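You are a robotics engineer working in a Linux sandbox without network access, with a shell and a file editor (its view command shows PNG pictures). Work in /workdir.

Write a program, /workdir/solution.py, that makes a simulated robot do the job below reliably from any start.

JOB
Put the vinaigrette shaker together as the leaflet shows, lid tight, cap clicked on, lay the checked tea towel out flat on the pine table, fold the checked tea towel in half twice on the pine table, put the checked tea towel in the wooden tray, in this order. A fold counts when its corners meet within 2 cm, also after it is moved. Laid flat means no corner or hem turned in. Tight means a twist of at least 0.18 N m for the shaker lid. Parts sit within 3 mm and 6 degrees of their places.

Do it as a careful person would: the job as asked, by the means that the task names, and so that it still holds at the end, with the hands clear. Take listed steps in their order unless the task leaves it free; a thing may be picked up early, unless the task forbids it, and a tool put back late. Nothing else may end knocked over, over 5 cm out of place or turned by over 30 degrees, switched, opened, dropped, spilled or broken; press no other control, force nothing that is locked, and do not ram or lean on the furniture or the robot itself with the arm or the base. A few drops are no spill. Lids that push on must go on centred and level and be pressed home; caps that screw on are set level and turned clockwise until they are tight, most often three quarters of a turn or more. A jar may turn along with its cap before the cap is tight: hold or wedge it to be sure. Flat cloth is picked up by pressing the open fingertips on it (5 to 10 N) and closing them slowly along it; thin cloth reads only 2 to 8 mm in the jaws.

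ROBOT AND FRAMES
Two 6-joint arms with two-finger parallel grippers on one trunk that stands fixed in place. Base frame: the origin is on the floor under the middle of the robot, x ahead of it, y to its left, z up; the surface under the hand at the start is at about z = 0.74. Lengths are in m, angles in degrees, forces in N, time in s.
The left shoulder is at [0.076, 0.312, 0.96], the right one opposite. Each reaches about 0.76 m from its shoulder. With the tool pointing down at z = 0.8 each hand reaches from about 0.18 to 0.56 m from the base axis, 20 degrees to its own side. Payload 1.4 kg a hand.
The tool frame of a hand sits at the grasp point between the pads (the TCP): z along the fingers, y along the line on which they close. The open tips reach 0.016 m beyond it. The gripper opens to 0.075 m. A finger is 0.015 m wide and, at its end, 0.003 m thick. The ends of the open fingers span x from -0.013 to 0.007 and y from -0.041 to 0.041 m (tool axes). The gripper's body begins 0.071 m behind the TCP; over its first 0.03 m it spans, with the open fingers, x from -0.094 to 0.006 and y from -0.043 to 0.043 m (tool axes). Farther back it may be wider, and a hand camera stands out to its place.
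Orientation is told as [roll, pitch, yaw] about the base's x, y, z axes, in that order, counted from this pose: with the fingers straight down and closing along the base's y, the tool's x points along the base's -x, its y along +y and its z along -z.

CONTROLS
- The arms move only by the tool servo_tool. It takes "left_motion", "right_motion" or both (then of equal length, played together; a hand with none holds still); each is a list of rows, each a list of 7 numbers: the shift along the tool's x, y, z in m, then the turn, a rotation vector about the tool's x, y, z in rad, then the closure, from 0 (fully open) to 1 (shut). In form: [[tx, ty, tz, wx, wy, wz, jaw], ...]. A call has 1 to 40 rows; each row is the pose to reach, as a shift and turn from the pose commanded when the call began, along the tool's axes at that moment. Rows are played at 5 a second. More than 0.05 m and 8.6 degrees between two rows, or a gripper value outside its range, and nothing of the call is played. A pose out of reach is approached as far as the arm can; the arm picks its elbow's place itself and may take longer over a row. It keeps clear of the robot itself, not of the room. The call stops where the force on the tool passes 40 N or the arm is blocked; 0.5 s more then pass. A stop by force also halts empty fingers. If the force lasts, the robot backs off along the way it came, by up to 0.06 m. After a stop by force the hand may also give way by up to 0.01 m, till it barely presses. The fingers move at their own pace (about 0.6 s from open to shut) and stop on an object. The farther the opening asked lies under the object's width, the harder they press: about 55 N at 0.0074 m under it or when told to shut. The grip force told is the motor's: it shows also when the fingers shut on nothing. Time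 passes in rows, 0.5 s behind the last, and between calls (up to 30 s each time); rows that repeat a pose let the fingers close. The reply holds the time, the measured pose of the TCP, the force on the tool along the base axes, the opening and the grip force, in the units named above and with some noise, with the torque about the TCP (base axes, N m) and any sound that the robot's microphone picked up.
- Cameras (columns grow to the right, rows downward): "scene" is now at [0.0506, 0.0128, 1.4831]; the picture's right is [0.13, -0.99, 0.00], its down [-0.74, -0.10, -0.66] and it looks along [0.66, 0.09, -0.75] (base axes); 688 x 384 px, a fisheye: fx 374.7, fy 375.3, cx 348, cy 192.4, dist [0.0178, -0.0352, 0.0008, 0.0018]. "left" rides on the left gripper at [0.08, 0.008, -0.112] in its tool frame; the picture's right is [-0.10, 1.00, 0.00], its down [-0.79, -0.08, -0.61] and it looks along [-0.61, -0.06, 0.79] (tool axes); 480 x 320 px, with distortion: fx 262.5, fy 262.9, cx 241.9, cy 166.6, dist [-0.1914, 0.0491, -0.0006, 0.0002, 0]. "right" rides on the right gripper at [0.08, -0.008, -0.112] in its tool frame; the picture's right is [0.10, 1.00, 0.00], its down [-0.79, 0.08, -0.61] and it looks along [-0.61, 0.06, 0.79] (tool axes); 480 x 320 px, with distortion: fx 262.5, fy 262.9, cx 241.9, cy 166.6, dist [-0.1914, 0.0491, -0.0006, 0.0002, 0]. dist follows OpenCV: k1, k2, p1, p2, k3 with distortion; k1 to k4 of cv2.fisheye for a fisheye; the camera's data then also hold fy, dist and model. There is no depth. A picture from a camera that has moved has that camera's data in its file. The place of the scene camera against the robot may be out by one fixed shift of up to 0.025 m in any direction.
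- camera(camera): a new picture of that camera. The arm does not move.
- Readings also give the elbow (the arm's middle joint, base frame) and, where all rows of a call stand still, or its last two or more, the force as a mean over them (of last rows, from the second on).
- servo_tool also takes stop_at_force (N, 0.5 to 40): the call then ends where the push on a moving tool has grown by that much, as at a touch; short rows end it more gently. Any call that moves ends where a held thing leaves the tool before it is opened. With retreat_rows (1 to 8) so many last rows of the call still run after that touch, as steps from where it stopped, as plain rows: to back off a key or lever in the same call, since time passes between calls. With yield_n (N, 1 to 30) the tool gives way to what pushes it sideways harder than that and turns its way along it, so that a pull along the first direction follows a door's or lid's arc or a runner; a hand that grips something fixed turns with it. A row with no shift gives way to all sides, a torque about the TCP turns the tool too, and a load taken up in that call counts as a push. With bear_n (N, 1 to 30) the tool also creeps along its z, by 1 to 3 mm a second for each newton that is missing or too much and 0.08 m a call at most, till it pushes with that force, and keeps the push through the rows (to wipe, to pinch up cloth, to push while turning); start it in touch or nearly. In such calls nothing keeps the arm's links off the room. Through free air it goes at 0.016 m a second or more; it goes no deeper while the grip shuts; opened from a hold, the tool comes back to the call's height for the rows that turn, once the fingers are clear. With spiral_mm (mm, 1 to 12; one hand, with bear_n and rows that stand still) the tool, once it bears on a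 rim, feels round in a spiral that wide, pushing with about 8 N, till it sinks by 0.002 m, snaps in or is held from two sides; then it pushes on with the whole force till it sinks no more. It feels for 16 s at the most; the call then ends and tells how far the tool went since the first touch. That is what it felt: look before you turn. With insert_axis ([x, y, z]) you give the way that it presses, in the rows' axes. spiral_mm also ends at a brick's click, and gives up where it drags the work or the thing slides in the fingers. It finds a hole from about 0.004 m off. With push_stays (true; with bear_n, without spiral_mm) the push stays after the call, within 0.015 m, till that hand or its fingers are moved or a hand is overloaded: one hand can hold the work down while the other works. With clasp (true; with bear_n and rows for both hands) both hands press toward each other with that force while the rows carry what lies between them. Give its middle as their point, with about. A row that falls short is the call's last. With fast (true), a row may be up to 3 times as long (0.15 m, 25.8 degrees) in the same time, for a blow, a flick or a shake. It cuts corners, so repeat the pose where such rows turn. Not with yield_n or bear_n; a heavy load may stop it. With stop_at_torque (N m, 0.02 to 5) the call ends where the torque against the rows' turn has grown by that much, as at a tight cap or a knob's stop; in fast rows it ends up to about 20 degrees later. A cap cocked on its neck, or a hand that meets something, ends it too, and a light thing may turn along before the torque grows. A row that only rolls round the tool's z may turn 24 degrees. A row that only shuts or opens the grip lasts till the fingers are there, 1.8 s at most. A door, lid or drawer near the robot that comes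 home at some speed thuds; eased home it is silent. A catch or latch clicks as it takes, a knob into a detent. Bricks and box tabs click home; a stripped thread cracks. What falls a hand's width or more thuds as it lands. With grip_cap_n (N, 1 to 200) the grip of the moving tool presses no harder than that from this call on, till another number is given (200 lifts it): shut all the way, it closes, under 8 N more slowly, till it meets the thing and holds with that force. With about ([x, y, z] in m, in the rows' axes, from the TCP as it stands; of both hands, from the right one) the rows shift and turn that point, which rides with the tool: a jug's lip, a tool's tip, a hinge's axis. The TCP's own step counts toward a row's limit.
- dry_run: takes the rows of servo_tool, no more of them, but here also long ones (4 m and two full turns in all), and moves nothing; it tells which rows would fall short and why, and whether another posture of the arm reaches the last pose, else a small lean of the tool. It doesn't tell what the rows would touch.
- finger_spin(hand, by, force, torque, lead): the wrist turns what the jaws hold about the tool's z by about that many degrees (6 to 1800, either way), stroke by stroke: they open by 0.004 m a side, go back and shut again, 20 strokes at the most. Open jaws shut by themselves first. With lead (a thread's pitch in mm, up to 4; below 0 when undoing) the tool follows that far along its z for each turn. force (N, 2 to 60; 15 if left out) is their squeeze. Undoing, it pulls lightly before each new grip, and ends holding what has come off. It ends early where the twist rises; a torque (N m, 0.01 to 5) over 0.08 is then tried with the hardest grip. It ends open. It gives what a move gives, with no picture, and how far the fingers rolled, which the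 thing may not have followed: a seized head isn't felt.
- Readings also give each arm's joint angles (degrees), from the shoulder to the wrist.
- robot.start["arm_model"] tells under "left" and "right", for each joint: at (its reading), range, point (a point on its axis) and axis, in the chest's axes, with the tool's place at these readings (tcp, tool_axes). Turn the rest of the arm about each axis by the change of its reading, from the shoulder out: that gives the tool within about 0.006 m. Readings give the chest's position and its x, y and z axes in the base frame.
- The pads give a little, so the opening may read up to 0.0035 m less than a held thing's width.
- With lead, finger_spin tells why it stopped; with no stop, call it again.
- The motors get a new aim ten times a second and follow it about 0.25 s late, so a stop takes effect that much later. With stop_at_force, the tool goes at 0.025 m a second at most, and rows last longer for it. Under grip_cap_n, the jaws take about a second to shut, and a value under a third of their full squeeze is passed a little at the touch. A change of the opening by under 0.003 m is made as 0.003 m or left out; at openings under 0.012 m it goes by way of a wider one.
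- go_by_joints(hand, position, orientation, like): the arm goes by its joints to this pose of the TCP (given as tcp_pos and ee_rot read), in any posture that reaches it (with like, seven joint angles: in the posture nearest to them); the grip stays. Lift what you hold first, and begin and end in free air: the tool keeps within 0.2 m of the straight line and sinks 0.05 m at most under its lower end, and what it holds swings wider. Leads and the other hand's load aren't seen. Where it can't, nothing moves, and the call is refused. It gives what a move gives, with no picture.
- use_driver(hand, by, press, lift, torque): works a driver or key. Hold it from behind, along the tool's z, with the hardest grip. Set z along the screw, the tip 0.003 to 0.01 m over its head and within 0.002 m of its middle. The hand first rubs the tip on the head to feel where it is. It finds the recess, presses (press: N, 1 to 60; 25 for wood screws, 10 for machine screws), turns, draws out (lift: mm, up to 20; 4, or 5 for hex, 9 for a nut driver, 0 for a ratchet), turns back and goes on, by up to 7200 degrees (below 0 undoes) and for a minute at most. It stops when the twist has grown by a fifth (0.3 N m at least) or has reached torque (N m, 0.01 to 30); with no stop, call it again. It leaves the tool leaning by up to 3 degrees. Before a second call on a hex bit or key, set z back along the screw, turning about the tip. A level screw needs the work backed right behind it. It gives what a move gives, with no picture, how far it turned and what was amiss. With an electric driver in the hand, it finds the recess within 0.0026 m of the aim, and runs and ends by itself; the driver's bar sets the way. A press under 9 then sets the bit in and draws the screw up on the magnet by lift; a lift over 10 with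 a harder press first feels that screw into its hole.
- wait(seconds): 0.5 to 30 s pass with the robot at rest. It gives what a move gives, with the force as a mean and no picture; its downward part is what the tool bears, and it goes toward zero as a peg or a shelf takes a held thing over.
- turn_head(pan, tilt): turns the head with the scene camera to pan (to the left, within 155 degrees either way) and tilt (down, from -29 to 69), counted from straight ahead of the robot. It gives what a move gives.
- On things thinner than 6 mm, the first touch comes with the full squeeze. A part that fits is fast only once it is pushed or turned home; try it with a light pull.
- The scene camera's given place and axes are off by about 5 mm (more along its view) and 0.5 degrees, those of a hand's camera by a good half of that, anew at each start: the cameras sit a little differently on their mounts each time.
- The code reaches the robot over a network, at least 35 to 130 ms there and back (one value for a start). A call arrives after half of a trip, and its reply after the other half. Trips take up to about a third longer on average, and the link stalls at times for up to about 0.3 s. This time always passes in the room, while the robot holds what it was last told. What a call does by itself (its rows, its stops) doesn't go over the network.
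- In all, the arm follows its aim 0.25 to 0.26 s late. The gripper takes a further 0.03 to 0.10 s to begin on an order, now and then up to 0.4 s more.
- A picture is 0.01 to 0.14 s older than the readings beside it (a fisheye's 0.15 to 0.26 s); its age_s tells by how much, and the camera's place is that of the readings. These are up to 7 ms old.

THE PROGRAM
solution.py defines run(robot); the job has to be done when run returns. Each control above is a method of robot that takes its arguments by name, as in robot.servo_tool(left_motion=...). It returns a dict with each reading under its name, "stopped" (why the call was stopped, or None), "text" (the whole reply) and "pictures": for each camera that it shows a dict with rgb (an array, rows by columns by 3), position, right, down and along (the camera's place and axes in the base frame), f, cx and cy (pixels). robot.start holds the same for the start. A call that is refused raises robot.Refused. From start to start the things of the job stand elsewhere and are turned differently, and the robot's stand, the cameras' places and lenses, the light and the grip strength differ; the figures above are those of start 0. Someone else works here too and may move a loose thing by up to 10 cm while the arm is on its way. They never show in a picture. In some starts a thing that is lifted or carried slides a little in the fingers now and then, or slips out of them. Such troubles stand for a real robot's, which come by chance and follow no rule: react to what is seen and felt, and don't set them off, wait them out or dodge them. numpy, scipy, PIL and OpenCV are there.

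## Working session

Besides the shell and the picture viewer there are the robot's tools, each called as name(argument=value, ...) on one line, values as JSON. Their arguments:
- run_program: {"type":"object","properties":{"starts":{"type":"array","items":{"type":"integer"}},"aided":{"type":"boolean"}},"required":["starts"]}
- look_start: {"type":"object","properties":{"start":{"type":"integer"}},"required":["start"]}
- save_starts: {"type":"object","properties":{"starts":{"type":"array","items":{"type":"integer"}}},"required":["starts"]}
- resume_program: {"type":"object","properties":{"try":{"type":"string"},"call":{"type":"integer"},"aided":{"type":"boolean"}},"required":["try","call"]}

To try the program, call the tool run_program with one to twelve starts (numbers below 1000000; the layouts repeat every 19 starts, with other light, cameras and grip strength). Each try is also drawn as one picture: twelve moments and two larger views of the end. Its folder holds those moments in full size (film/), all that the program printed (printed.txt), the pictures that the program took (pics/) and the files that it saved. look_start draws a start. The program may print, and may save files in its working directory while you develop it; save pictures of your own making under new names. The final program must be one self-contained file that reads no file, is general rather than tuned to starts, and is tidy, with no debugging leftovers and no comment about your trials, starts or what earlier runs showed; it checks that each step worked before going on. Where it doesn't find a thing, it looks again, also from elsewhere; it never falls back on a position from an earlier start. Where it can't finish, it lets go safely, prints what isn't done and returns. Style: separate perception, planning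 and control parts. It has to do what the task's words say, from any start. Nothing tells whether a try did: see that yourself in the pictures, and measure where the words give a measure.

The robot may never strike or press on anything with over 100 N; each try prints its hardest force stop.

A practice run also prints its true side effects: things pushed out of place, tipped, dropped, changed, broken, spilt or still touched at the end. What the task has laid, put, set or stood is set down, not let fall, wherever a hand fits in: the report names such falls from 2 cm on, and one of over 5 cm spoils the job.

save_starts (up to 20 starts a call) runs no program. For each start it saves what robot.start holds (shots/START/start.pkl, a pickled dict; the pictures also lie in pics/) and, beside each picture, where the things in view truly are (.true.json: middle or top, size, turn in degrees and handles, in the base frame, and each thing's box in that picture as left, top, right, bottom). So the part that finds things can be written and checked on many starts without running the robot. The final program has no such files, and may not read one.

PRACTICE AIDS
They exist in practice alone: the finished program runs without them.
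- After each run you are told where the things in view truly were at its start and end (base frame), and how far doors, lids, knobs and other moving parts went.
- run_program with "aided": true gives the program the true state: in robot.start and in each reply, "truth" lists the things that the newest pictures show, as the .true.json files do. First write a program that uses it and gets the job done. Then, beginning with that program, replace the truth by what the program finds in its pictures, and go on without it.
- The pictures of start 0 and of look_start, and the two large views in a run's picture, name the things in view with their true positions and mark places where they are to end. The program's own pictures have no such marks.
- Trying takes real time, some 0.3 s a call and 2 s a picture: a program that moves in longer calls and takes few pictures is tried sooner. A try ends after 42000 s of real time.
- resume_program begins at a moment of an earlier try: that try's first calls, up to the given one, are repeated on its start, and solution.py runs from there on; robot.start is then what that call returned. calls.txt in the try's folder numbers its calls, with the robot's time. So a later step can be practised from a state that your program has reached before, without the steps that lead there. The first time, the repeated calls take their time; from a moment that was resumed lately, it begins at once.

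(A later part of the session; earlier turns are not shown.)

```bash
cd /workdir/dev; cat > i3.py <<'E'
from env import *
np.set_printoptions(precision=2,suppress=True,linewidth=200)
def series(r):
    L=load_log(r,False); n,blob=next(iter(L['states'].values())); arms=unplain(pickle.loads(blob))[0]
    segs={a:[] for a in arms}; rel={}
    for i,(name,args,rep) in enumerate(L['calls'],1):
        if name=='camera' or not rep: continue
        for a in arms:
            a.read(rep); m=args.get(a.name+'_motion')
            if a not in rel or (m and (rep['stopped'] or 'out of reach' in rep['text'] or 'bear_n' in args)) or (name!='servo_tool' and args.get('hand')==a.name):
                rel[a]=Pose(np.zeros(3),np.eye(3)); segs[a].append((a.chain.forward(a.q),[],str(rep['stopped'])[:30],a.force.copy(),a.q.copy(),a.torque.copy())); continue
            if not m: continue
            rel[a]=rel[a].then(Pose(vec(m[-1][:3]),rotation(np.degrees(m[-1][3:6]))))
            P,pts,ax=a.chain.frames(a.q); tau=np.cross(ax,P.p-pts)@a.force+ax@a.torque
            if len(m)>2 and m[-1]==m[-3]: segs[a][-1][1].append((rel[a],a.q.copy(),-tau/a.chain.STIFFNESS))
    return segs
ims=[]
for r in sys.argv[1:]:
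    for a,segs in series(r).items():
        X=[];Y=[]
        for C0,S,why,f,q0,t0 in segs:
            if len(S)<15: continue
            def dev(x):
                C=C0.then(Pose(x[:3]/1000,rotation(x[3:])))
                return np.array([(q1-q) if (q1:=a.chain.inverse(C.then(R))) is not None and abs(q1-q).max()<25 else d for R,q,d in S])
            D=np.array([d for _,_,d in S])
            fit=least_squares(lambda x:(dev(x)-D).ravel(),np.zeros(6),loss='soft_l1',f_scale=0.3)
            P,pts,ax=a.chain.frames(q0); tau=np.cross(ax,P.p-pts)@f+ax@t0
            q1=a.chain.inverse(C0.then(Pose(fit.x[:3]/1000,rotation(fit.x[3:]))))
            print(r[-3:],a.name,len(S),why,(q1-q0) if q1 is not None else None,-tau/a.chain.STIFFNESS,'res',np.median(abs(dev(fit.x)-D),0))
            X.append(D);Y.append(dev(fit.x))
        X=np.vstack(X);Y=np.vstack(Y)
        for j in range(6):
            im=np.full((220,220,3),255,np.uint8)
            for g in range(-5,6): im[110+20*g]=im[:,110+20*g]=220 if g else 120
            for x,y in zip(X[:,j],Y[:,j]): cv2.circle(im,(int(110+20*x),int(110-20*y)),1,(200,0,0),-1)
            ims.append(im)
show(ims,6,0.8)
E
timeout 200 python3 i3.py 139_start226 139_start223 2>&1 | tail -30 | cut -c1-200
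```

```text
226 left 382 None [ 0.15 -1.11  0.52 -0.36 -0.81  0.46] [0.04 0.11 0.53 2.06 0.13 0.03] res [0.3  0.73 0.41 1.1  0.52 0.36]
226 right 268 None [-0.6  -1.03  0.79 -0.98  0.77 -0.82] [-0.04  0.15  0.6   2.14 -0.16 -0.1 ] res [0.31 0.95 0.35 1.38 0.52 0.44]
223 left 340 None [ 0.55 -1.33  1.08 -0.69 -0.98 -0.73] [ 0.09  0.11  0.57  2.1  -0.1  -0.35] res [0.21 0.94 0.53 1.59 0.48 0.57]
223 left 34 None [-1.12  0.37 -0.84  1.4   1.99  0.02] [-0.1   0.32 -0.   -0.05  0.78  0.05] res [0.14 0.84 0.33 2.08 0.99 0.26]
223 right 190 None [-0.95 -1.71  1.17 -0.99  1.34 -1.05] [-0.01  0.07  0.46  1.75 -0.03 -0.02] res [0.23 0.75 0.31 2.02 0.59 0.39]
223 right 24 None [-0.76  1.71 -0.73 -1.76  0.47  0.53] [ 0.13  0.53  0.04 -1.41  1.38  0.99] res [0.09 0.38 0.25 0.65 0.5  0.53]
223 right 51 stopped in row 5 (right hand): [-0.28  0.14 -0.15  0.78  0.22 -0.56] [-0.2   0.12 -0.11 -0.91 -0.77 -0.38] res [0.14 1.   0.24 1.77 0.47 0.44]
```

View /workdir/view/a.png

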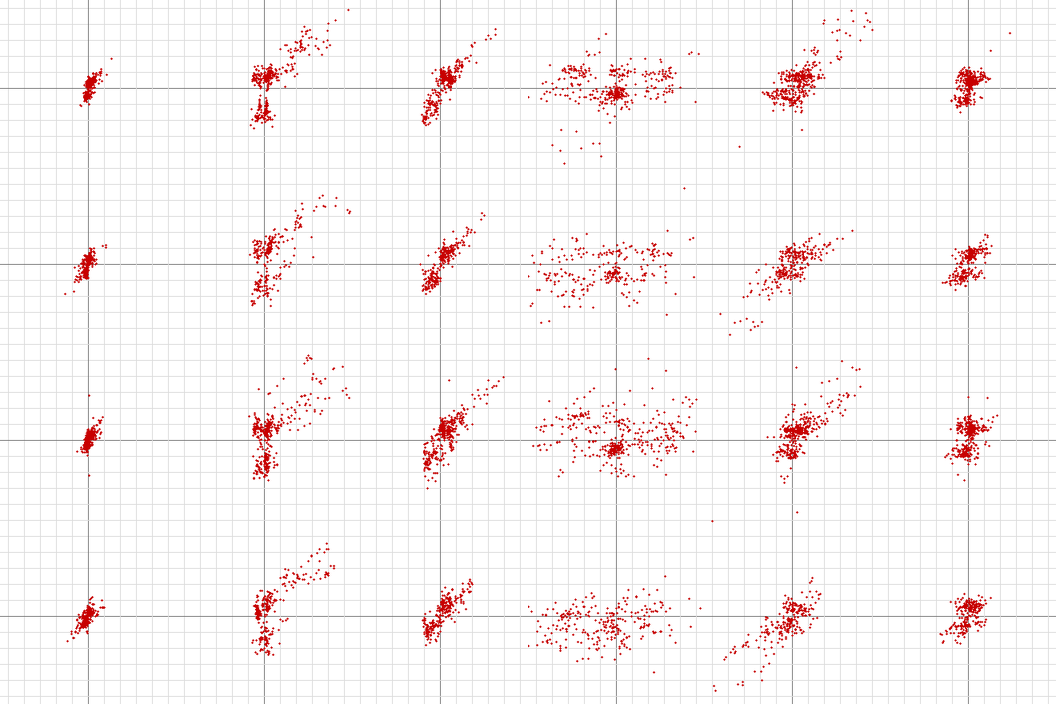

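```bash
cd /workdir/dev; grep -n "unsure\|lose_aim\|check_aim\|\.trim" src/*.py fake.py | grep -v "^src/40"; cat > i4.py <<'E'
from env import *
np.set_printoptions(precision=2,suppress=True,linewidth=200)
def events(r):
    L=load_log(r,False); n,blob=next(iter(L['states'].values())); arms=unplain(pickle.loads(blob))[0]
    ev={a.name:[] for a in arms}
    for i,(name,args,rep) in enumerate(L['calls'],1):
        if name=='camera' or not rep: continue
        for a in arms:
            q0=a.q.copy(); a.read(rep); m=args.get(a.name+'_motion')
            if not m: continue
            lost=bool(rep['stopped'] or 'out of reach' in rep['text'] or 'bear_n' in args) or not ev[a.name]
            hold=sum(x==m[-1] for x in m)-1
            ev[a.name].append((lost,m[-1],m[max(len(m)-hold-2,0)] if len(m)>hold+1 else [0]*7,m[max(len(m)-hold-5,0)] if len(m)>hold+4 else [0]*7,hold,a.q.copy(),a.force.copy(),q0))
    return ev
if not os.path.exists('/tmp/ev.pkl'):
    pickle.dump([(k,v) for d in sorted(glob.glob('/workdir/runs/139_*')) for k,v in events(d.split('/')[-1]).items()],open('/tmp/ev.pkl','wb'))
EV=pickle.load(open('/tmp/ev.pkl','rb'))
def P(m): return Pose(vec(m[:3]),rotation(np.degrees(m[3:6])))
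def screws(ch,q):
    _,pts,ax=ch.frames(q); return np.vstack([ax.T,np.cross(pts,ax).T/0.25])
def replay(name,ev,mode,qn=0.05,r0=0.6,g=0.7,clip=2,fade=0):
    ch=Chain(1 if name=='left' else -1); trim=np.zeros((2,6)); out=[]
    for lost,last,prev,prev5,hold,q,f,q0 in ev:
        if lost:
            aim=q+ch.deflection(q,-f*(norm(f)>4)); course=np.zeros(6); unsure=np.ones(6,bool); S=screws(ch,q); D=S@S.T; continue
        C=ch.forward(aim); qs=[ch.inverse(C.then(P(m))) for m in (last,prev,prev5)]
        if any(x is None for x in qs): aim=q.copy(); S=screws(ch,q); D=S@S.T; unsure[:]=True; continue
        aim=qs[0]; course=np.clip(course+(qs[1]-qs[2])/0.06,-1,1); course=np.clip(course+(aim-qs[1])/0.06,-1,1)
        if fade: trim=trim+(trim.mean(0)*0-trim)*min(abs(q-q0).max()/30,1)*fade
        lead=lambda: course*ch.play(q)+abs(course)*np.where(course>0,trim[0],trim[1])
        free=norm(f)<3 and ch.forward(q).p[2]>0.775
        if not free: continue
        moved=((aim-qs[2])*course>0.5)&(abs(course)>0.99)
        if hold>=2 and moved.any(): out.append((norm(ch.forward(aim-lead()).p-ch.forward(q).p)*1000,abs(q-q0).max()))
        if mode=='old':
            if abs(aim-q-lead()).max()>3: aim=q+lead(); unsure[:]=True
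            if hold>=2:
                miss=np.where(moved,aim-q-lead(),0); astray=unsure|(abs(miss)>1); aim=aim-np.where(astray,miss,0)
                for row,way in enumerate((course>0,course<0)): trim[row]=np.clip(trim[row]+np.where(way&~astray,0.7*miss,0),-1,1)
                unsure&=~moved
        else:
            miss=aim-q-course*ch.play(q); S=screws(ch,aim); H=np.linalg.pinv(S,0.02)
            D=D+qn**2*S@S.T
            K=D@H.T@np.linalg.inv(H@D@H.T+np.diag((r0+0.25*norm(f)+0.7*(1-abs(course)))**2))
            aim=aim-H@K@miss; D=D-K@H@D
            if hold>=2:
                miss=np.where(moved,aim-q-lead(),0)
                for row,way in enumerate((course>0,course<0)): trim[row]=np.clip(trim[row]+np.where(way,g*miss,0),-clip,clip)
    return out
for kw in (dict(mode='old'),dict(mode='kf'),dict(mode='kf',qn=0.01),dict(mode='kf',qn=0.02,fade=0.5),dict(mode='kf',qn=0.02,g=0.4)):
    o=np.array([x for n,ev in EV[::2]+EV[1::4] for x in replay(n,ev,**kw)])
    print(kw,len(o),*(np.percentile(o[s,0],(50,90,99)) for s in (o[:,1]<3,(o[:,1]>=3)&(o[:,1]<25),o[:,1]>=25)))
E
time timeout 400 python3 i4.py 2>&1 | tail
```

```text
src/32_cloth_planning.py:185:    It is the one whose stripes show in the middle: 1 if its corner lies to the left, -1 to the right, 0 if unsure.
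Traceback (most recent call last):
  File "/workdir/dev/i4.py", line 15, in <module>
    if not os.path.exists('/tmp/ev.pkl'):
           ^^
NameError: name 'os' is not defined. Did you forget to import 'os'?
real	0m0.756s
user	0m0.808s
sys	0m0.079s
```

```bash
cd /workdir/dev; sed -i '1a import os' i4.py; time timeout 400 python3 i4.py 2>&1 | tail
```

```text
{'mode': 'old'} 2179 [ 3.08 10.6  22.79] [ 4.38 12.24 24.36] [ 5.62 14.66 25.95]
{'mode': 'kf'} 2179 [ 2.31  7.91 14.39] [ 3.33 10.6  18.03] [ 3.86  9.15 19.49]
{'mode': 'kf', 'qn': 0.01} 2179 [ 2.34  7.93 13.87] [ 3.28 10.62 17.65] [ 3.76  9.3  19.55]
{'mode': 'kf', 'qn': 0.02, 'fade': 0.5} 2179 [ 2.28  6.7  12.7 ] [ 3.15  9.45 17.52] [ 3.21  8.03 16.62]
{'mode': 'kf', 'qn': 0.02, 'g': 0.4} 2179 [ 2.27  7.24 13.49] [ 3.24  9.84 16.61] [ 3.48  8.52 18.75]
real	0m21.814s
user	0m21.739s
sys	0m0.148s
```

```bash
cd /workdir/dev; python3 - <<'E'
s=open('i4.py').read()
s=s.replace("clip=2,fade=0):","clip=2,fade=0,slow=0,span=30):").replace("out=[]\n    for lost","out=[]; base=np.zeros((2,6))\n    for lost")
s=s.replace("trim=trim+(trim.mean(0)*0-trim)*min(abs(q-q0).max()/30,1)*fade","w=min(abs(q-q0).max()/span,1); base=base+slow*w*(trim-base); trim=trim+(base-trim)*w*fade")
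s=s[:s.index("for kw in")]+"for kw in [dict(mode='kf',qn=0.02,**k) for k in (dict(fade=1),dict(fade=1,slow=0.1),dict(fade=1,slow=0.05,span=10),dict(fade=0.7,slow=0.05,span=10),dict(fade=1,slow=0.05,span=10,g=0.5),dict(fade=1,slow=0.05,span=10,clip=1.2))]:\n"+s[s.index("    o=np.array([x for"):]
open('i4.py','w').write(s)
E
time timeout 400 python3 i4.py 2>&1 | tail; grep -n "def frames" -A16 src/10_geometry.py
```

```text
{'mode': 'kf', 'qn': 0.02, 'fade': 1} 2179 [ 2.3   6.6  12.83] [ 3.21  9.1  17.15] [ 3.3   8.46 16.5 ]
{'mode': 'kf', 'qn': 0.02, 'fade': 1, 'slow': 0.1} 2179 [ 2.24  6.54 13.21] [ 3.06  9.27 16.29] [ 3.17  8.08 16.67]
{'mode': 'kf', 'qn': 0.02, 'fade': 1, 'slow': 0.05, 'span': 10} 2179 [ 2.28  6.59 13.03] [ 3.22  9.11 16.53] [ 3.12  8.27 16.82]
{'mode': 'kf', 'qn': 0.02, 'fade': 0.7, 'slow': 0.05, 'span': 10} 2179 [ 2.26  6.57 12.95] [ 3.2   8.85 16.42] [ 3.13  8.18 16.63]
{'mode': 'kf', 'qn': 0.02, 'fade': 1, 'slow': 0.05, 'span': 10, 'g': 0.5} 2179 [ 2.3   6.54 12.7 ] [ 3.21  9.21 16.59] [ 3.16  8.3  16.87]
{'mode': 'kf', 'qn': 0.02, 'fade': 1, 'slow': 0.05, 'span': 10, 'clip': 1.2} 2179 [ 2.29  6.61 13.06] [ 3.22  9.13 16.53] [ 3.12  8.27 16.82]
165:    def frames(self, q):
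166-        """The tool's pose, and a point on each joint's axis with that axis."""
167-        p, R, points, axes = self.base, np.eye(3), [], []
168-        for axis, angle, link in zip(self.AXES, q - self.ZERO, self.LINKS):
169-            points.append(p)
170-            axes.append(R @ axis)
171-            R = R @ rotation(axis * angle)
172-            p = p + R @ link
173-        return Pose(p, R @ self.FLANGE), np.array(points), np.array(axes)
174-
175-    def forward(self, q):
176-        return self.frames(q)[0]
177-
178-    @remembered
179-    def balls(self, q):
180-        """The centres of the balls, of RADII, that enclose forearm, wrist and hand."""
181-        pose, points, axes = self.frames(q)
real	0m22.647s
user	0m22.660s
sys	0m0.042s
```

```bash
cd /workdir/dev; for r in 136 137 139; do cat ../runs/${r}_*/trace.txt | awk '$2=="stretched"{s=$5} $2=="shown"{printf "%s%s", (s<0.5?"x":""), ($3==1?"A":"B")} $2=="corner"{printf "c"} $2=="trailed"{printf "t"} $2=="laid"{printf " "}' | tr ' ' '\n' | grep -E 'A|B' | sed -E 's/^[ct]*//; s/c+/c/g' | sort | uniq -c | sort -rn | tr '\n' ';'; echo; done; sed -n 262,280p src/60_towel.py; grep -n "def tuck" -A26 src/26_cloth.py
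```

```text
     25 Ac;      9 xA;      4 A;      3 ABc;      3 AB;
     16 Ac;      5 AB;      4 xA;      2 ABc;
     19 Ac;      7 xA;      3 ABc;      1 ABAB;
        super().__init__(rig, layout, parts)
        self.place = plan_spread(layout)
        self.depths = 0.17, self.place.centre[0] + room_beyond(layout, self.place)

    @staticmethod
    def gap_for(corner, misses=0):
        return (0.042 if corner.sound else 0.052) + 0.01 * misses

    def corner_pose(self, arm, corner, facing, misses=0):
        """The pose astride a corner, as near to its tip as the hand can get; or None."""
        poses = (plan_pinch(self.rig.arms, arm, corner.tip + corner.inward * (self.INSET + 0.008 * misses + deeper),
                            astride(corner, facing), self.room, self.gap_for(corner, misses)) for deeper in (0, 0.012, 0.025))
        return next(filter(None, poses), None)

    def take_corners(self, corners, facing, misses=0):
        """Pinches {arm: Corner}, after a close look at each. A hand that misses tries again, farther in."""
        poses = {arm: self.corner_pose(arm, corner, facing, misses) for arm, corner in corners.items()}
        if None in poses.values():
            raise Trouble("a corner of the towel is out of reach")
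183:    def tuck(self, held, balls):
184-        """How far the free end of the towel, laid down by two `held` corners, is turned in, as far as the arms' `balls` let it show."""
185-        middle, hull = self.checks.mean(0), ConvexHull(self.contour).equations
186-        weave = Weave(self.checks, middle, weave_yaw(self.checks, bearing(middle - np.mean(held, 0)[:2])))
187-        rays = unit(np.insert(self.contour, 2, TABLE, axis=1) - self.eye)
188-        usable = (norm(np.cross(np.array(balls) - self.eye, rays[:, None, None])) > Chain.RADII + 0.008).all((1, 2))
189-        usable &= (self.contour @ hull[:, :2].T + hull[:, 2]).max(1) > -0.005
190-        start = np.mean([weave.spot(point) for point in held], 0)
191-        along, aside = np.array([weave.spot(point) for point in self.contour[usable][::3]]).reshape(-1, 2).T
192-        end = along > max(along.max(initial=0) - 0.1, start[0] + 0.2)
193-        if not end.any():
194-            return math.inf
195-        hem = max(np.percentile(along[end], 85) - 0.0045, start[0] + 0.29)
196-        hem += ((MARGINS - hem) % CHECK).min()
197-        return np.minimum(hem - along, 0.241 - abs(aside - CHECK * round(start[1] / CHECK)))[end].max()
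198-
199-    @functools.cached_property
200-    def top(self):
201-        """The largest run of checks, which is that of the layer on top."""
202-        weaves, seeds = [Weave(self.checks[:0], None, 0)], self.checks
203-        while len(seeds) > 3 and len(weaves) < 9:
204-            seed = seeds[np.argmin(norm(seeds - seeds.mean(0)))]
205-            weaves.append(Weave(self.checks, seed, weave_yaw(self.checks[norm(self.checks - seed) < 0.065], 0), 0.005))
206-            seeds = seeds[cKDTree(weaves[-1].points).query(seeds)[0] > 0]
207-        return max(weaves, key=lambda weave: len(weave.points))
208-
209-
```

```bash
cd /workdir/dev; cat > a10.py <<'E'
from env import *
import re
rows=[]
for d in sorted(glob.glob('/workdir/runs/13[67]_*')):
    r=d.split('/')[-1]; kind='first'; pend=None
    try: L=load_log(r,False)
    except Exception as e: continue
    for l in open(d+'/trace.txt'):
        w=l.split()
        if len(w)<2: continue
        if w[1]=='pass': kind=w[3][0]+('A' if w[2]=='1' else 'B')+w[4]
        elif w[1]=='shown': kind='1'+('B' if w[2]=='1' else 'A')
        elif w[1]=='hang':
            c=np.array([float(x) for x in re.findall(r'-?\d\.\d*',l.split('top')[1])[1:]]).reshape(4,3); pend=(kind,c)
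        elif w[1]=='landed' and pend and 'top' in l:
            c=np.array([float(x) for x in re.findall(r'-?\d\.\d*',l.split('top')[1])[1:]]).reshape(4,3)
            k,h=pend; o=np.argsort(h[:,2]); pend=None
            low=o[:2]; high=o[2:]
            gap=[round(1000*(0.35-min(norm(c[i]-c[j]) for j in high))) for i in low]
            rows.append((k,*np.round((h[low,2]-0.74-(0.054 if k[0]=='1' else 0.048))*1000).astype(int),*gap, round(1000*(h[low,0].mean()-h[high,0].mean()))))
for k in sorted({r[0] for r in rows}):
    if '90' in k: continue
    print(k,' | '.join('%d %d > %d %d x%d'%r[1:] for r in sorted(rows) if r[0]==k))
E
timeout 250 python3 a10.py
```

```text
Traceback (most recent call last):
  File "/workdir/dev/a10.py", line 14, in <module>
    c=np.array([float(x) for x in re.findall(r'-?\d\.\d*',l.split('top')[1])[1:]]).reshape(4,3); pend=(kind,c)
                                                          ~~~~~~~~~~~~~~^^^
IndexError: list index out of range
```

```bash
cd /workdir/dev; grep -hE "^\S+ (hang|landed)" ../runs/137_start206/trace.txt ../runs/136_start193/trace.txt | head -12 | cut -c1-250; grep -n "def spy" -A8 dbg*.py *.py | head -24
```

```text
[397] hang [[546, -375, 377], [555, 97, 355], [574, 82, 28], [600, -399, 75]] []
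[399] landed [[227, -356, 24], [255, 111, 32], [514, 126, 1], [506, -371, 1]] []
[438] hang [[167, -357, 75], [161, 136, 109], [182, 124, 340], [182, -363, 368]] []
[440] landed [[252, -382, 3], [296, 108, 29], [569, 91, 1], [562, -377, 4]] []
[488] hang [[545, -377, 391], [562, 94, 388], [589, 92, 59], [606, -379, 87]] []
[490] landed [[250, -362, 34], [291, 95, 32], [522, 120, 1], [553, -344, 2]] []
[528] hang [[161, -345, 68], [172, 144, 105], [202, 120, 334], [176, -336, 366]] []
[530] landed [[235, -376, 6], [275, 117, 12], [603, 93, 13], [550, -364, 5]] []
[619] hang [[544, -375, 354], [580, 79, 329], [566, 104, 44], [620, -347, 72]] []
[621] landed [[211, -352, 22], [266, 124, 11], [571, 113, 1], [525, -350, 24]] []
[333] hang [[585, -322, 370], [588, 162, 360], [632, 143, 39], [641, -301, 68]] []
[335] landed [[257, -319, 18], [249, 160, 23], [562, 183, 4], [585, -303, 21]] []
dbg.py:93:def spy(name,*arms):
dbg.py-94-    for a in arms or [None]: RIG[0].look(a)
dbg.py-95-    trace(name,mm(C()-(0,0,TABLE)),[(mm(a.pose.to_base(TIPS)-a.target.to_base(TIPS)),near_truth(a.pose.to_base(TIPS),0.08)) for a in arms if a])
dbg.py-96-def sides():
dbg.py-97-    c=C(); return 'sides',mm(norm(c-np.roll(c,-1,0))),'diag',mm(norm(c[:2]-c[2:])),'open',TRUTH.get('checked tea towel',{}).get('lies_open'),'top',TRUTH.get('checked tea towel',{}).get('top_z')
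dbg.py-98-def uv(way):
dbg.py-99-    c=C(); k=np.argmax(c[:,2]); return 'uv',mm((c-c[k])@np.array([heading(way),heading(way+90)]).T),'z',mm(c[:,2]-TABLE),'max',mm(norm(c[:,None]-c).max())
dbg.py-100-PARTS=[{}]
dbg.py-101-def mark(name,job): checkpoint(name,job.rig,(job.layout,PARTS[0],{a.name:g for a,g in job.grips.items()},job.phase,list(LAYERS)))
--
dbg.py:93:def spy(name,*arms):
dbg.py-94-    for a in arms or [None]: RIG[0].look(a)
dbg.py-95-    trace(name,mm(C()-(0,0,TABLE)),[(mm(a.pose.to_base(TIPS)-a.target.to_base(TIPS)),near_truth(a.pose.to_base(TIPS),0.08)) for a in arms if a])
dbg.py-96-def sides():
dbg.py-97-    c=C(); return 'sides',mm(norm(c-np.roll(c,-1,0))),'diag',mm(norm(c[:2]-c[2:])),'open',TRUTH.get('checked tea towel',{}).get('lies_open'),'top',TRUTH.get('checked tea towel',{}).get('top_z')
dbg.py-98-def uv(way):
dbg.py-99-    c=C(); k=np.argmax(c[:,2]); return 'uv',mm((c-c[k])@np.array([heading(way),heading(way+90)]).T),'z',mm(c[:,2]-TABLE),'max',mm(norm(c[:,None]-c).max())
dbg.py-100-PARTS=[{}]
dbg.py-101-def mark(name,job): checkpoint(name,job.rig,(job.layout,PARTS[0],{a.name:g for a,g in job.grips.items()},job.phase,list(LAYERS)))
--
y7.py:43:    def spy(name):
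y7.py-44-        rig.look(R); trace(name[:4],round(norm(lean_of(R.pose))),round(norm(lean_of(L.pose))),two(way),level=0)
y7.py-45-        if norm(C()[:,None,:2]-C()[:,:2]).max()>0.13: raise Trouble('apart')
y7.py-46-    for k,(lean,back,pull) in enumerate(options):
```

```bash
cd /workdir/dev; cat > a10.py <<'E'
import re,glob,numpy as np
norm=np.linalg.norm
rows=[]
def cs(l): return np.array([float(x) for x in re.findall(r'-?\d+',l.split(' ',2)[2])[:12]]).reshape(4,3)/1000
for d in sorted(glob.glob('/workdir/runs/13[567]_*')):
    kind='first'; pend=None
    for l in open(d+'/trace.txt'):
        w=l.split()
        if len(w)<3: continue
        if w[1]=='pass': kind=w[3][0]+('A' if w[2]=='1' else 'B')+w[4]
        elif w[1]=='shown': kind='1'+('B' if w[2]=='1' else 'A')
        elif w[1]=='hang' and w[2][:2]=='[[': pend=(kind,cs(l))
        elif w[1]=='landed' and pend and w[2][:2]=='[[':
            c=cs(l); k,h=pend; o=np.argsort(h[:,2]); pend=None
            low=o[:2]; high=o[2:]; low=low[np.argsort(-h[low,1])]
            gap=[round(1000*(0.35-min(norm(c[i]-c[j]) for j in high))) for i in low]
            rows.append((k,*np.round((h[low,2]-(0.054 if k[0]=='1' else 0.048))*1000).astype(int),*gap))
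for k in sorted({r[0] for r in rows}):
    if '90' in k: continue
    print(k,' | '.join('%d %d > %d %d'%r[1:] for r in sorted(rows,key=lambda r:r[1]+r[2]) if r[0]==k))
E
timeout 250 python3 a10.py
```

```text
1A -10 -6 > 23 35 | 5 10 > 88 52 | -21 49 > 8 59 | 12 30 > 15 17 | 0 53 > 26 51
1B -3 -4 > 107 39 | -26 21 > 89 70 | -15 14 > 36 22 | 1 2 > 7 21 | -10 18 > 45 36 | -5 20 > 11 61 | 34 -15 > 37 99 | 4 15 > 49 16 | 32 -9 > 19 51 | 41 -17 > 10 20 | -13 40 > 24 11 | 28 2 > 82 25 | -6 36 > 117 11 | 38 -2 > 33 62 | 28 10 > 42 17 | 26 15 > 50 31 | 34 7 > 9 59 | 34 12 > 35 15 | 26 22 > 31 24 | 27 23 > 65 50 | 5 46 > 24 44 | 5 47 > 37 67 | 24 30 > 3 63 | 23 32 > 51 15 | 48 7 > 16 67 | 5 53 > 14 18 | 15 46 > 59 24 | 66 -5 > 52 118 | 65 -3 > 98 77 | 30 33 > 39 60 | 17 49 > 9 15 | 13 54 > 17 48 | 54 15 > 48 30 | 39 31 > 32 79 | 68 2 > 89 32 | 37 34 > 38 18 | 46 27 > 17 26 | 27 52 > 23 46 | 51 30 > 53 10 | 36 46 > 48 31 | 22 63 > 91 53 | 68 25 > 117 17 | 3 91 > 56 188 | 37 77 > 36 56 | 97 21 > 153 9 | 96 23 > 69 7 | 39 81 > 29 45 | 66 64 > 43 30 | 10 138 > 43 93 | 21 142 > 38 222 | 152 37 > 182 39 | 274 27 > 155 21 | 290 30 > 185 6 | 45 299 > 11 228
aA45 3 -19 > 12 6 | 10 -17 > 13 12 | -8 2 > 13 14 | 12 -17 > 5 11 | 9 -13 > 38 33 | 34 -28 > 32 23 | 7 11 > 11 62 | 57 20 > 21 35 | 61 27 > 75 40
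aB45 3 17 > 0 -2 | 44 -16 > 22 14 | 12 20 > 9 10 | 35 2 > 19 11 | 12 27 > 41 72 | 7 33 > 37 35 | 11 39 > 116 45 | 32 19 > 61 61 | 28 24 > 14 27 | 35 20 > 61 45 | 17 42 > 51 12 | -1 63 > 44 69 | 48 19 > 45 7 | 22 50 > 79 19 | 40 36 > 42 49 | 32 57 > 42 16
bA45 -12 -11 > 18 41 | -9 -13 > 20 9 | -7 -9 > 25 54 | -11 -5 > 22 11 | -6 1 > 23 10 | 7 -5 > 66 17 | -8 27 > 23 13 | 15 5 > 11 43 | 8 19 > 13 42 | 18 9 > 38 34 | 25 5 > 51 31 | 27 3 > 55 19 | 47 3 > 85 26 | 68 3 > 155 1
bB45 18 13 > 48 17 | -9 71 > 21 59 | 31 51 > 47 61 | 20 70 > 30 56 | 45 52 > 25 38 | 5 93 > 18 65 | 34 67 > 38 43 | 92 35 > 127 47 | 145 38 > 106 28 | 107 218 > 104 154
```

```bash
cd /workdir/dev; ls -t z*.py y*.py x*.py | head -20 | tr '\n' ' '; grep -l -i "flip\|turnover\|turn_over\|over=" z*.py y*.py x*.py w*.py v*.py u*.py 2>/dev/null | tr '\n' ' '; echo; cat z3.py | head -50; cut -c1-200 ../runs/138_start159/printed.txt | head -50
```

```text
z4.py z3.py z1.py y1.py y0.py y9.py y8.py y7.py y5.py y6.py y4.py y3.py y2.py z2.py xv.py xu.py xt.py xs.py xp.py xo.py z3.py z4.py xj.py xl.py 
real_run=run; _repeated=repeated; _print=print; FAILED=[]
def print(s,*a):
    if str(s)[0] in '[r' or str(s).startswith(('Stopped','It may')): _print(s,*a)
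def repeated(rig,step,recover,tries):
    if tries<6: return _repeated(rig,step,recover,tries)
    try:
        if not FAILED: _repeated(rig,step,recover,4)
    except Exception: FAILED.append(1); trace('SHAKER FAILED',traceback.format_exc()[-250:],level=0); withdraw(rig)
def body(robot):
    global RNG
    RNG=np.random.default_rng(int(robot.start['pictures']['scene']['rgb'].sum())); real_run(robot)
Rig.PATIENCE=1330; _call=Rig.call; OVER=[]
def call(s,name,**a):
    if s.time>1600 and not OVER: OVER.append(1); raise GaveUp('time')
    return _call(s,name,**a)
Rig.call=call
def low_hem():
    RIG[0].look(); c=C(); c=c[np.argsort(c[:,2])]; return mm(norm(c[0]-c[1])),mm(c[:2,2]-TABLE)
_st=Spreader.stretch
def shake(self,kind,span,trailing):
    arms=self.rig.arms; way,n,A={'x':(0,5,0.07),'X':(0,3,0.075),'y':(90,4,0.06)}[kind]; push=self.pull(2); ends=[]
    for s in (-1,1):
        r=plan_carry(arms,{a:[replace(station_of(a),point=station_of(a).point+heading(self.place.yaw+way)*A*s)] for a in arms}); ends.append({a:a.joints_for(r[a][-1]) for a in arms})
    sh=np.sin(2*np.pi*np.arange(1,n*(3+(n<5))+1)/n)
    self.rig.ROW_SHIFT,self.rig.ROW_TURN=0.145,25
    try:
        with contextlib.suppress(Dropped): self.rig.play({a:[Step(a.goal+(ends[int(s>0)][a]-a.goal)*abs(s),a.gap,push[a]) for s in sh] for a in arms},hold=9,free=False,fast=True)
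    finally: del self.rig.ROW_SHIFT,self.rig.ROW_TURN
    self.check_grips()
def stretch(self,station,trailing):
    span=_st(self,station,trailing)
    if trailing:
        self.abreast([(-0.01,0.4)],span,trailing,2,hold=5); out=[low_hem()]
        for kind in RNG.permutation(list('xXy')):
            if out[-1][0]>478 and len(out)>1: break
            shake(self,kind,span,trailing); out+=[str(kind),low_hem()]
        trace('shake',terse(mm(span),*out)); span=_st(self,station,trailing)
    return span
Spreader.stretch=stretch
_lay=FirstFold.lay
def lay(self,span,drop):
    low, high = lane(self.layout)
    crease, along = vec(0.42, min(low + 0.39, high - 0.06, 0.06), TABLE), heading(self.WAY)
    outward = {arm: heading(self.WAY + 90 * arm.side) for arm in self.rig.arms}
    push = {arm: way * self.PULL for arm, way in outward.items()}
    for k in range(4 if self.rig.time<1080 else 0):
        lean,drift,tilt,run=pick(0,40,70),pick(-0.02,0.02),pick(-0.008,0.008),pick(0.04,0.09)
        stations=laying(drop,run,0.015)
        ways = {arm: [self.grips[arm].station(crease + way * span / 2 + along * ahead + UP * (height+arm.side*tilt*min(height/drop,1)) + vec(drift*np.clip((height-drop+0.09)/0.105,0,1),0,0), bearing(-way), -along * np.interp(height,(0.02,0.1),(40,lean)))
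                      for ahead, height in stations] for arm, way in outward.items()}
(0.0, [0.256, -0.0944, 1.0095])
[-0.14] (0.8, [0.3418, -0.0929, 1.0067]) (1.9, [0.3395, -0.0953, 1.0092]) (3.5, [0.3396, -0.0953, 1.0093])
[0.14] (4.4, [0.2005, -0.0938, 1.0169]) (5.5, [0.2001, -0.093, 1.0146]) (7.2, [0.2002, -0.0931, 1.0145])
[-0.14, 0] (8.2, [0.2001, -0.0935, 1.007]) (9.3, [0.1976, -0.0933, 1.0101]) (10.9, [0.1976, -0.0934, 1.01])
[-0.07, -0.14, 0] (12.1, [0.2053, -0.0955, 1.0146]) (13.2, [0.2033, -0.0956, 1.0172]) (14.9, [0.2033, -0.0957, 1.0171])
```

```bash
cd /workdir/dev; grep -n -i "turn.\?over\|reverse" x*.py y*.py z*.py src_bak*/60_towel.py 2>/dev/null | cut -c1-170 | head; ls -d src_bak*; timeout 100 python3 w4.py 3 0.55 137_206:397,399,438,440,488,490 2>&1 | tail -3
```

```text
src_bak_038
src_bak_064
src_bak_074
src_bak_101
src_bak_101b
src_bak_103
src_bak_104
src_bak_107
src_bak_108
src_bak_109
src_bak_128
src_bak_134
src_bak_135
src_bak_136
src_bak_137
```

View /workdir/view/a.png

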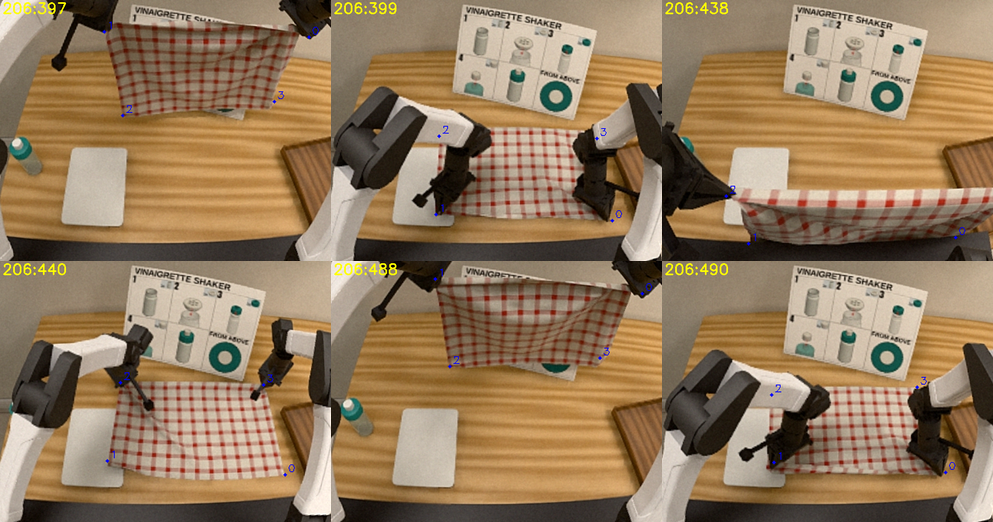

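```bash
cd /workdir/dev; cp -r src src_bak_139; cat > e9.py <<'E'
from ed import *
sub('10_geometry.py','''    def deflection(self, q, force):''','''    def screws(self, q):
        """A column for each joint, with the turn and the shift about the base frame's origin that it causes."""
        _, points, axes = self.frames(q)
        return np.vstack([axes.T, np.cross(points, axes).T / 0.25])

    def deflection(self, q, force):''')
F='40_control.py'
sub(F,'''        self.aim, self.goal = self.q.copy(), self.q.copy()
        self.course = np.zeros(6)
        self.trim = np.zeros((2, 6))
        self.unsure = np.ones(6, bool)
        self.gap = self.opening
        self.load = np.zeros(3)
''','''        self.trim = np.zeros((2, 6))
        self.gap = self.opening
        self.lose_aim()
''')
cut(F,'    def learn(self, run_in):','@dataclass\nclass Step','''    def learn(self, run_in):
        """After a move through free air, takes in how far the joints really trailed."""
        moved = (run_in * self.course > 0.5) & (abs(self.course) > 0.99)
        miss = np.where(moved, self.aim - self.q - self.lead(self.q, self.course), 0)
        self.trim = np.clip(self.trim + 0.7 * miss * np.array([self.course > 0, self.course < 0]), -2, 2)

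    def correct_aim(self):
        """Long moves magnify an error of the aim. A Kalman filter tells it from how the joints trail in free air."""
        miss = self.aim - self.q - self.course * self.chain.play(self.q) - self.chain.deflection(self.q, self.load)
        screws, stray = self.chain.screws(self.aim), norm(self.force + self.load)
        effect = np.linalg.pinv(screws, 0.02)
        doubt = self.doubt + (4 if abs(miss).max() > 5 and stray < 3 else 0.001) * screws @ screws.T
        noise = np.diag((1.3 - 0.7 * abs(self.course) + 0.25 * stray) ** 2)
        gain = doubt @ effect.T @ np.linalg.inv(effect @ doubt @ effect.T + noise)
        if abs(effect @ gain @ miss).max() > 1.2 or abs(miss).max() > 5: trace("aim", self.name, miss.round(1), (effect @ gain @ miss).round(1), round(stray, 1))  #DBG
        self.aim, self.doubt = self.aim - effect @ gain @ miss, doubt - gain @ effect @ doubt

    def lose_aim(self):
        """The robot has set an aim by itself: it is guessed from the force on the tool."""
        screws = self.chain.screws(self.q)
        self.aim, self.doubt = self.q + self.chain.deflection(self.q, -self.force * (norm(self.force) > 4)), screws @ screws.T
        self.goal, self.course, self.load = self.q.copy(), np.zeros(6), np.zeros(3)


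''')
sub(F,'''        rows = {arm: self._rows(arm, steps + steps[-1:] * hold) for arm, steps in tracks.items()}
        rows = self._refined(rows, 3 if "fast" in options else 1)
''','''        for arm, steps in tracks.items():
            arm.trim *= math.exp(-abs(steps[-1].q - arm.goal).max() / 45)
        rows = self._refined({arm: self._rows(arm, steps + steps[-1:] * hold) for arm, steps in tracks.items()})
''')
sub(F,'''                if free:
                    arm.check_aim()
                if "bear_n" in options:
                    arm.lose_aim()
                elif free and hold and first + 40 >= count and not arm.load.any() and norm(arm.force) < 4:
                    arm.learn(arm.goal - track[max(len(track) - hold - 5, 0)][2].q)
''','''                if "bear_n" in options:
                    arm.lose_aim()
                elif free:
                    arm.correct_aim()
                    if hold and first + 40 >= count and not arm.load.any() and norm(arm.force) < 4:
                        arm.learn(arm.goal - track[max(len(track) - hold - 5, 0)][2].q)
''')
sub(F,'''    def _refined(self, rows, stride):
        """Splits rows that are longer than `stride` times the servo's plain row."""''','''    def _refined(self, rows):
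        """Splits rows that are too long for the servo."""''')
sub(F,"np.ceil(np.divide(sizes, stride))","np.ceil(sizes)")
F='32_cloth_planning.py'
cut(F,'SWING = ','def scooping','')
F='60_towel.py'
cut(F,'    def fling(self','        cloth = self.survey()\n        trace("shown"','''    def show(self, side, span):
        """Lays out the towel, which hangs doubled between the hands, so that the corner of one half shows."""
        way = [(side * along - 0.008, height) for along, height in ((-0.165, 0.35), (-0.02, 0.225), (0.06, 0.16), (0.133, 0.08))]
        self.abreast(way[:1], span, 0, 1, hold=4)
        self.abreast(way[1:], span, 0, 1)
''')
sub(F,"span = self.stretch((0, 0.35), 0) - 0.004","span = self.stretch((-0.12, 0.35), 0) - 0.004")
sub(F,"for side in (self.AWAY, self.BACK) * 2:","for side in (self.AWAY, self.BACK, self.AWAY):")
cut(F,'    def lay_out(self, side):','    def lay_again','''    def drape(self, side, first, ends, span, manner):
        """Hangs the towel and draws it out on the table from `first` on, till the hands are at their {arm: Station} `ends`."""
        start, ways = self.depths[side == self.BACK] - self.place.centre[0], {arm: [] for arm in ends}
        for (ahead, height), (arm, end) in itertools.product(laying(self.DROP, abs(first - start), 0.018)[:-1], ends.items()):
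            share = min(height / 0.25, 1)
            station = self.station(arm, first + side * (self.DROP + ahead), height - manner.lower * share, span,
                                   -side * (self.TRAILING + manner.flare * share))
            ways[arm].append(replace(station, lean=(1 - share) * end.lean - share * side * manner.lean * heading(self.place.yaw)))
        self.carry({arm: [replace(way[0], point=way[0].point + UP * manner.lower)] for arm, way in ways.items()},
                   hold=5, push=self.pull(manner.pull))
        spy("hang")  #DBG
        self.carry({arm: way[1:] + [ends[arm]] for arm, way in ways.items()}, manner.pace, push=self.pull(self.PULL))

    def lay_out(self, side):
        """Hangs the towel from the held corners and lays it out, again if its free end comes to lie turned in.

        Toward the robot it is laid short of its place, to make room for the run-in. The hands part as they open, so
        that no finger pushes slack into a hem. Beside the board they stay in the air.
        """
        arms, trailing, half = self.rig.arms, -self.TRAILING * side, self.place.size[0] / 2
        first = -half if side == self.AWAY else half - 0.055
        span = self.stretch((-side * 0.14, self.DROP + 0.05), trailing)
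        ends = {arm: self.station(arm, first + side * self.DROP, 0.008, span, trailing) for arm in arms}
        parting = {arm: heading(self.place.yaw + arm.side * (90 + trailing))
                   * np.clip(self.layout.tray.distance(ends[arm].point) - 0.035, 0, self.GATHERED / 2) for arm in arms}
        pressing = [arm for arm in arms if self.layout.board.distance(ends[arm].point) > 0.05]
        for arm in arms:
            ends[arm].point[2] += 0 if arm in pressing else BOARD_HEIGHT + 0.002
            ends[arm] = plan_landing(arms, arm, ends[arm], parting[arm], self.room)
        for manner in self.manners(side):
            self.drape(side, first, ends, span, manner)
            tuck = self.survey().tuck([fingertips(arm) for arm in arms], [arm.chain.balls(arm.q) for arm in arms])
            trace("landed", mm(C() - (0, 0, TABLE)), "tuck", mm(min(tuck, 1)), side, *vars(manner).values())  #DBG
            if self.content(tuck, side):
                break
        if pressing:
            self.press({arm: arm.target.raised(-0.008) for arm in pressing}, 7)
        self.smooth_out({arm: arm.target.shifted(parting[arm]) for arm in arms}, self.GATHERED)

    def manners(self, side):
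        return [Manner()] * 3

    def content(self, tuck, side):
        return tuck < (0.005 if side == self.BACK else 0.014)

''')
sub(F,"    HELD_INSET, GATHERED = 0.032, 0.046","    DROP, GATHERED = USUAL_TOWEL[0] - 0.032, 0.046")
sub(F,'''class Spreader(ClothHandler):''','''@dataclass
class Manner:
    """How hanging cloth is brought down on the table."""
    lower: float = 0
    flare: float = 0
    lean: float = 0
    pull: float = 3
    pace: float = 0.016


class Spreader(ClothHandler):''')
E
python3 e9.py; grep -n "HELD_INSET\|plan_stations\|self.lift()" src/*.py; cat src/64_stow.py; cat g7.py | head -40
```

```text
src/32_cloth_planning.py:131:def plan_stations(arms, tracks):
src/32_cloth_planning.py:144:    return plan_stations(arms, subdivided(ways))
src/60_towel.py:335:        self.lift()


class Stower(ClothHandler):
    """Moves the folded towel into the tray without letting it hang. The sheet's axis runs from its corners to its crease."""

    ROOM, NEAREST, BITE, LIFT = 0.12, 0.295, 0.02, 0.05

    def slide(self, start, goal, thickness=0.0):
        """Presses on a flat thing and slides it from one Slab to another."""
        arm, poses = plan_slide(self.rig.arms, start, goal, thickness, self.room)
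        self.rig.follow({arm: [overhead(arm, poses[0]), poses[0].raised(0.025)]}, gap=0.008)
        self.press({arm: poses[0]}, 8)
        for first in (1, 3, 5):
            push = arm.load + UP * np.clip(0.6 * (arm.force[2] - 7), -3, 3)
            self.rig.follow({arm: [pose.raised(0.004) for pose in poses[first:first + 2]]}, pace=0.012, push={arm: push}, free=False)
            trace("slid", arm.force, mm(arm.pose.p - arm.target.p)); spy("sliding"); trace("sl", fold_truth(start.yaw + wrap(goal.yaw - start.yaw) * (first + 1) / 6))  #DBG
        self.rig.relax(arm)
        self.release(arm, gap=0.008)
        park(self.rig, arm)

    def square_up(self, sheet):
        """Brings the towel to lie beside the tray, with its crease toward it. It is turned on a wide arc, so that it is never pushed."""
        self.layout.follow_tray(self.rig.look())
        tray = self.layout.tray
        x, y, _ = tray.at(0, TRAY_SIZE[1] / 2 + self.ROOM + sheet.half(0))
        place = Slab(vec(max(x, self.NEAREST), y), tray.yaw - 90, QUARTERED)
        for leeway in (1, 1, 1, 1.3, 1.6, 2):
            now = Slab(sheet.at(0, 0)[:2], sheet.yaw, QUARTERED)
            trace("square", mm(now.centre - place.centre), round(place.yaw - now.yaw), fold_truth(sheet.yaw))  #DBG
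            if max(abs(place.yaw - now.yaw) / 9, norm(place.centre - now.centre) / 0.022) < leeway:
                return sheet
            self.slide(now, replace(place, centre=vec(self.NEAREST, y)) if abs(place.yaw - now.yaw) > 55 else place)
            sheet = self.measure(0.25 * now.yaw + 0.75 * place.yaw)
        raise Trouble("the folded towel does not slide into place")

    def take_crease(self, sheet):
        """Slides a finger under the middle of the crease and shuts the hand. Tells whether it holds all four layers."""
        right, inward, edge = self.rig.right, -heading(sheet.yaw), sheet.at(sheet.size[0] / 2, 0)
        way = rotation(UP * 25) @ inward
        start = scooping(edge - way * 0.025 + inward * 0.01, sheet.yaw + 90, 0.04)
        self.rig.travel(right, start.raised(0.04), hold=0)
        sag = self.press_on({right: start}, 0.04, 4.5, 0.005)[right]
        spy("edge", right)  #DBG
        for step, push in ((0, 0.8 * way - 2 * UP), (0.03, 1.5 * (way - UP))):
            self.rig.straight({right: right.pose.shifted(way * step)}, pace=0.005, least=2, push={right: push}, free=False, stop_at_force=15)
        spy("under", right); trace("under", mm((right.pose.p - start.p) @ inward - 0.013), fold_truth(sheet.yaw), mm(C().mean(0)))  #DBG
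        self.rig.straight({right: right.pose.raised(0.003)}, least=2, free=False)
        self.work_jaws({right: right.target.shifted(-right.target.R[:, 1] * 0.01)}, 0, rows=4)
        self.grips[right] = Grip(station_of(right), sheet.yaw + 180, sag)
        spy("shut", right); trace("shut", right.opening, fold_truth(sheet.yaw), level=0)  #DBG
        return right.opening > 0.002

    def leave_crease(self):
        right = self.rig.right
        self.grips.clear()
        self.work_jaws({right: right.target}, 0.022, rows=4)
        self.rig.straight({right: right.target.backed(0.035)}, pace=0.006, hold=0)
        self.release(right, gap=0.022)
        park(self.rig, right)

    def draw_in(self):
        """Draws the towel low over the tray's wall."""
        right, tray, wall = self.rig.right, self.layout.tray, TRAY_SIZE[1] / 2
        way = [(wall + self.ROOM - 0.01, 0.028), (wall + 0.07, self.LIFT), (wall, self.LIFT), (0.05, self.LIFT), (0, 0.9 * self.LIFT),
               (self.BITE + 0.02 - wall, 0.03)]
        self.carry({right: [self.grips[right].station(tray.at(0.005, across, TABLE + height), tray.yaw + 90, heading(tray.yaw - 90) * 10)
                            for across, height in way]}, 0.01)

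    def stow(self, sheet):
        for _ in range(3):
            sheet = self.square_up(sheet)
            mark(f"turned{ncall()}", self)  #DBG
            if self.take_crease(sheet):
                break
            self.leave_crease()
            sheet = Sheet(self.survey(), sheet.yaw)
        else:
            raise Trouble("the folded towel is not to be taken by its crease")
        self.draw_in()
        self.leave_crease()
        sheet = self.checked(self.layout.tray.yaw - 90, QUARTERED, "the folds have come apart on the way into the tray", 3)
        trace("in tray", mm(self.layout.tray.distance(sheet.cloth.contour).max()), level=0)  #DBG
        if self.layout.tray.distance(sheet.cloth.contour).max() > 0.008:
            raise Untidy("the towel hangs over the tray's wall")
        self.check_corners(sheet, "the corners have parted on the way into the tray")

    def restore_board(self):
        """Slides the board back if the towel has dragged it along."""
        home = self.layout.board
        for _ in range(3):
            board = find_board(self.rig.look())
            turn = board and wrap(home.yaw - board.yaw, 180)
            if board is None or norm(board.centre - home.centre) < 0.035 and abs(turn) < 20:
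                return
            self.slide(board, replace(home, yaw=board.yaw + turn), BOARD_HEIGHT)
from g6 import *
rig,j=setup('136_start190','FirstFold430',Spreader); set_layers()
for r in sys.argv[2:]:
    L=load_log(r); cps=[k for k in L['states'] if k.startswith('laid')]
    if not cps: continue
    rig,j=setup(r,cps[0],Spreader); cloth=j.survey()
    for a in rig.arms:
        j.grips[a]=Grip(station_of(a),-90*a.side+20,0); a.opening=0.004
    try:
        for span in (0.53,0.56,0.44,0.3):
            for side in (1,-1): j.show(side,span)
        for side in (1,-1):
            for a in rig.arms: j.grips[a]=Grip(Station(fingertips(a),45*a.side*side,UPRIGHT),j.place.yaw-a.side*(90+45*side),0)
            j.abreast([(0,0.2)],0.45,-45*side); j.lay_out(side)
        print(r,'ok',rig.rows)
    except Exception as e: print(r,traceback.format_exc()[-600:])
```

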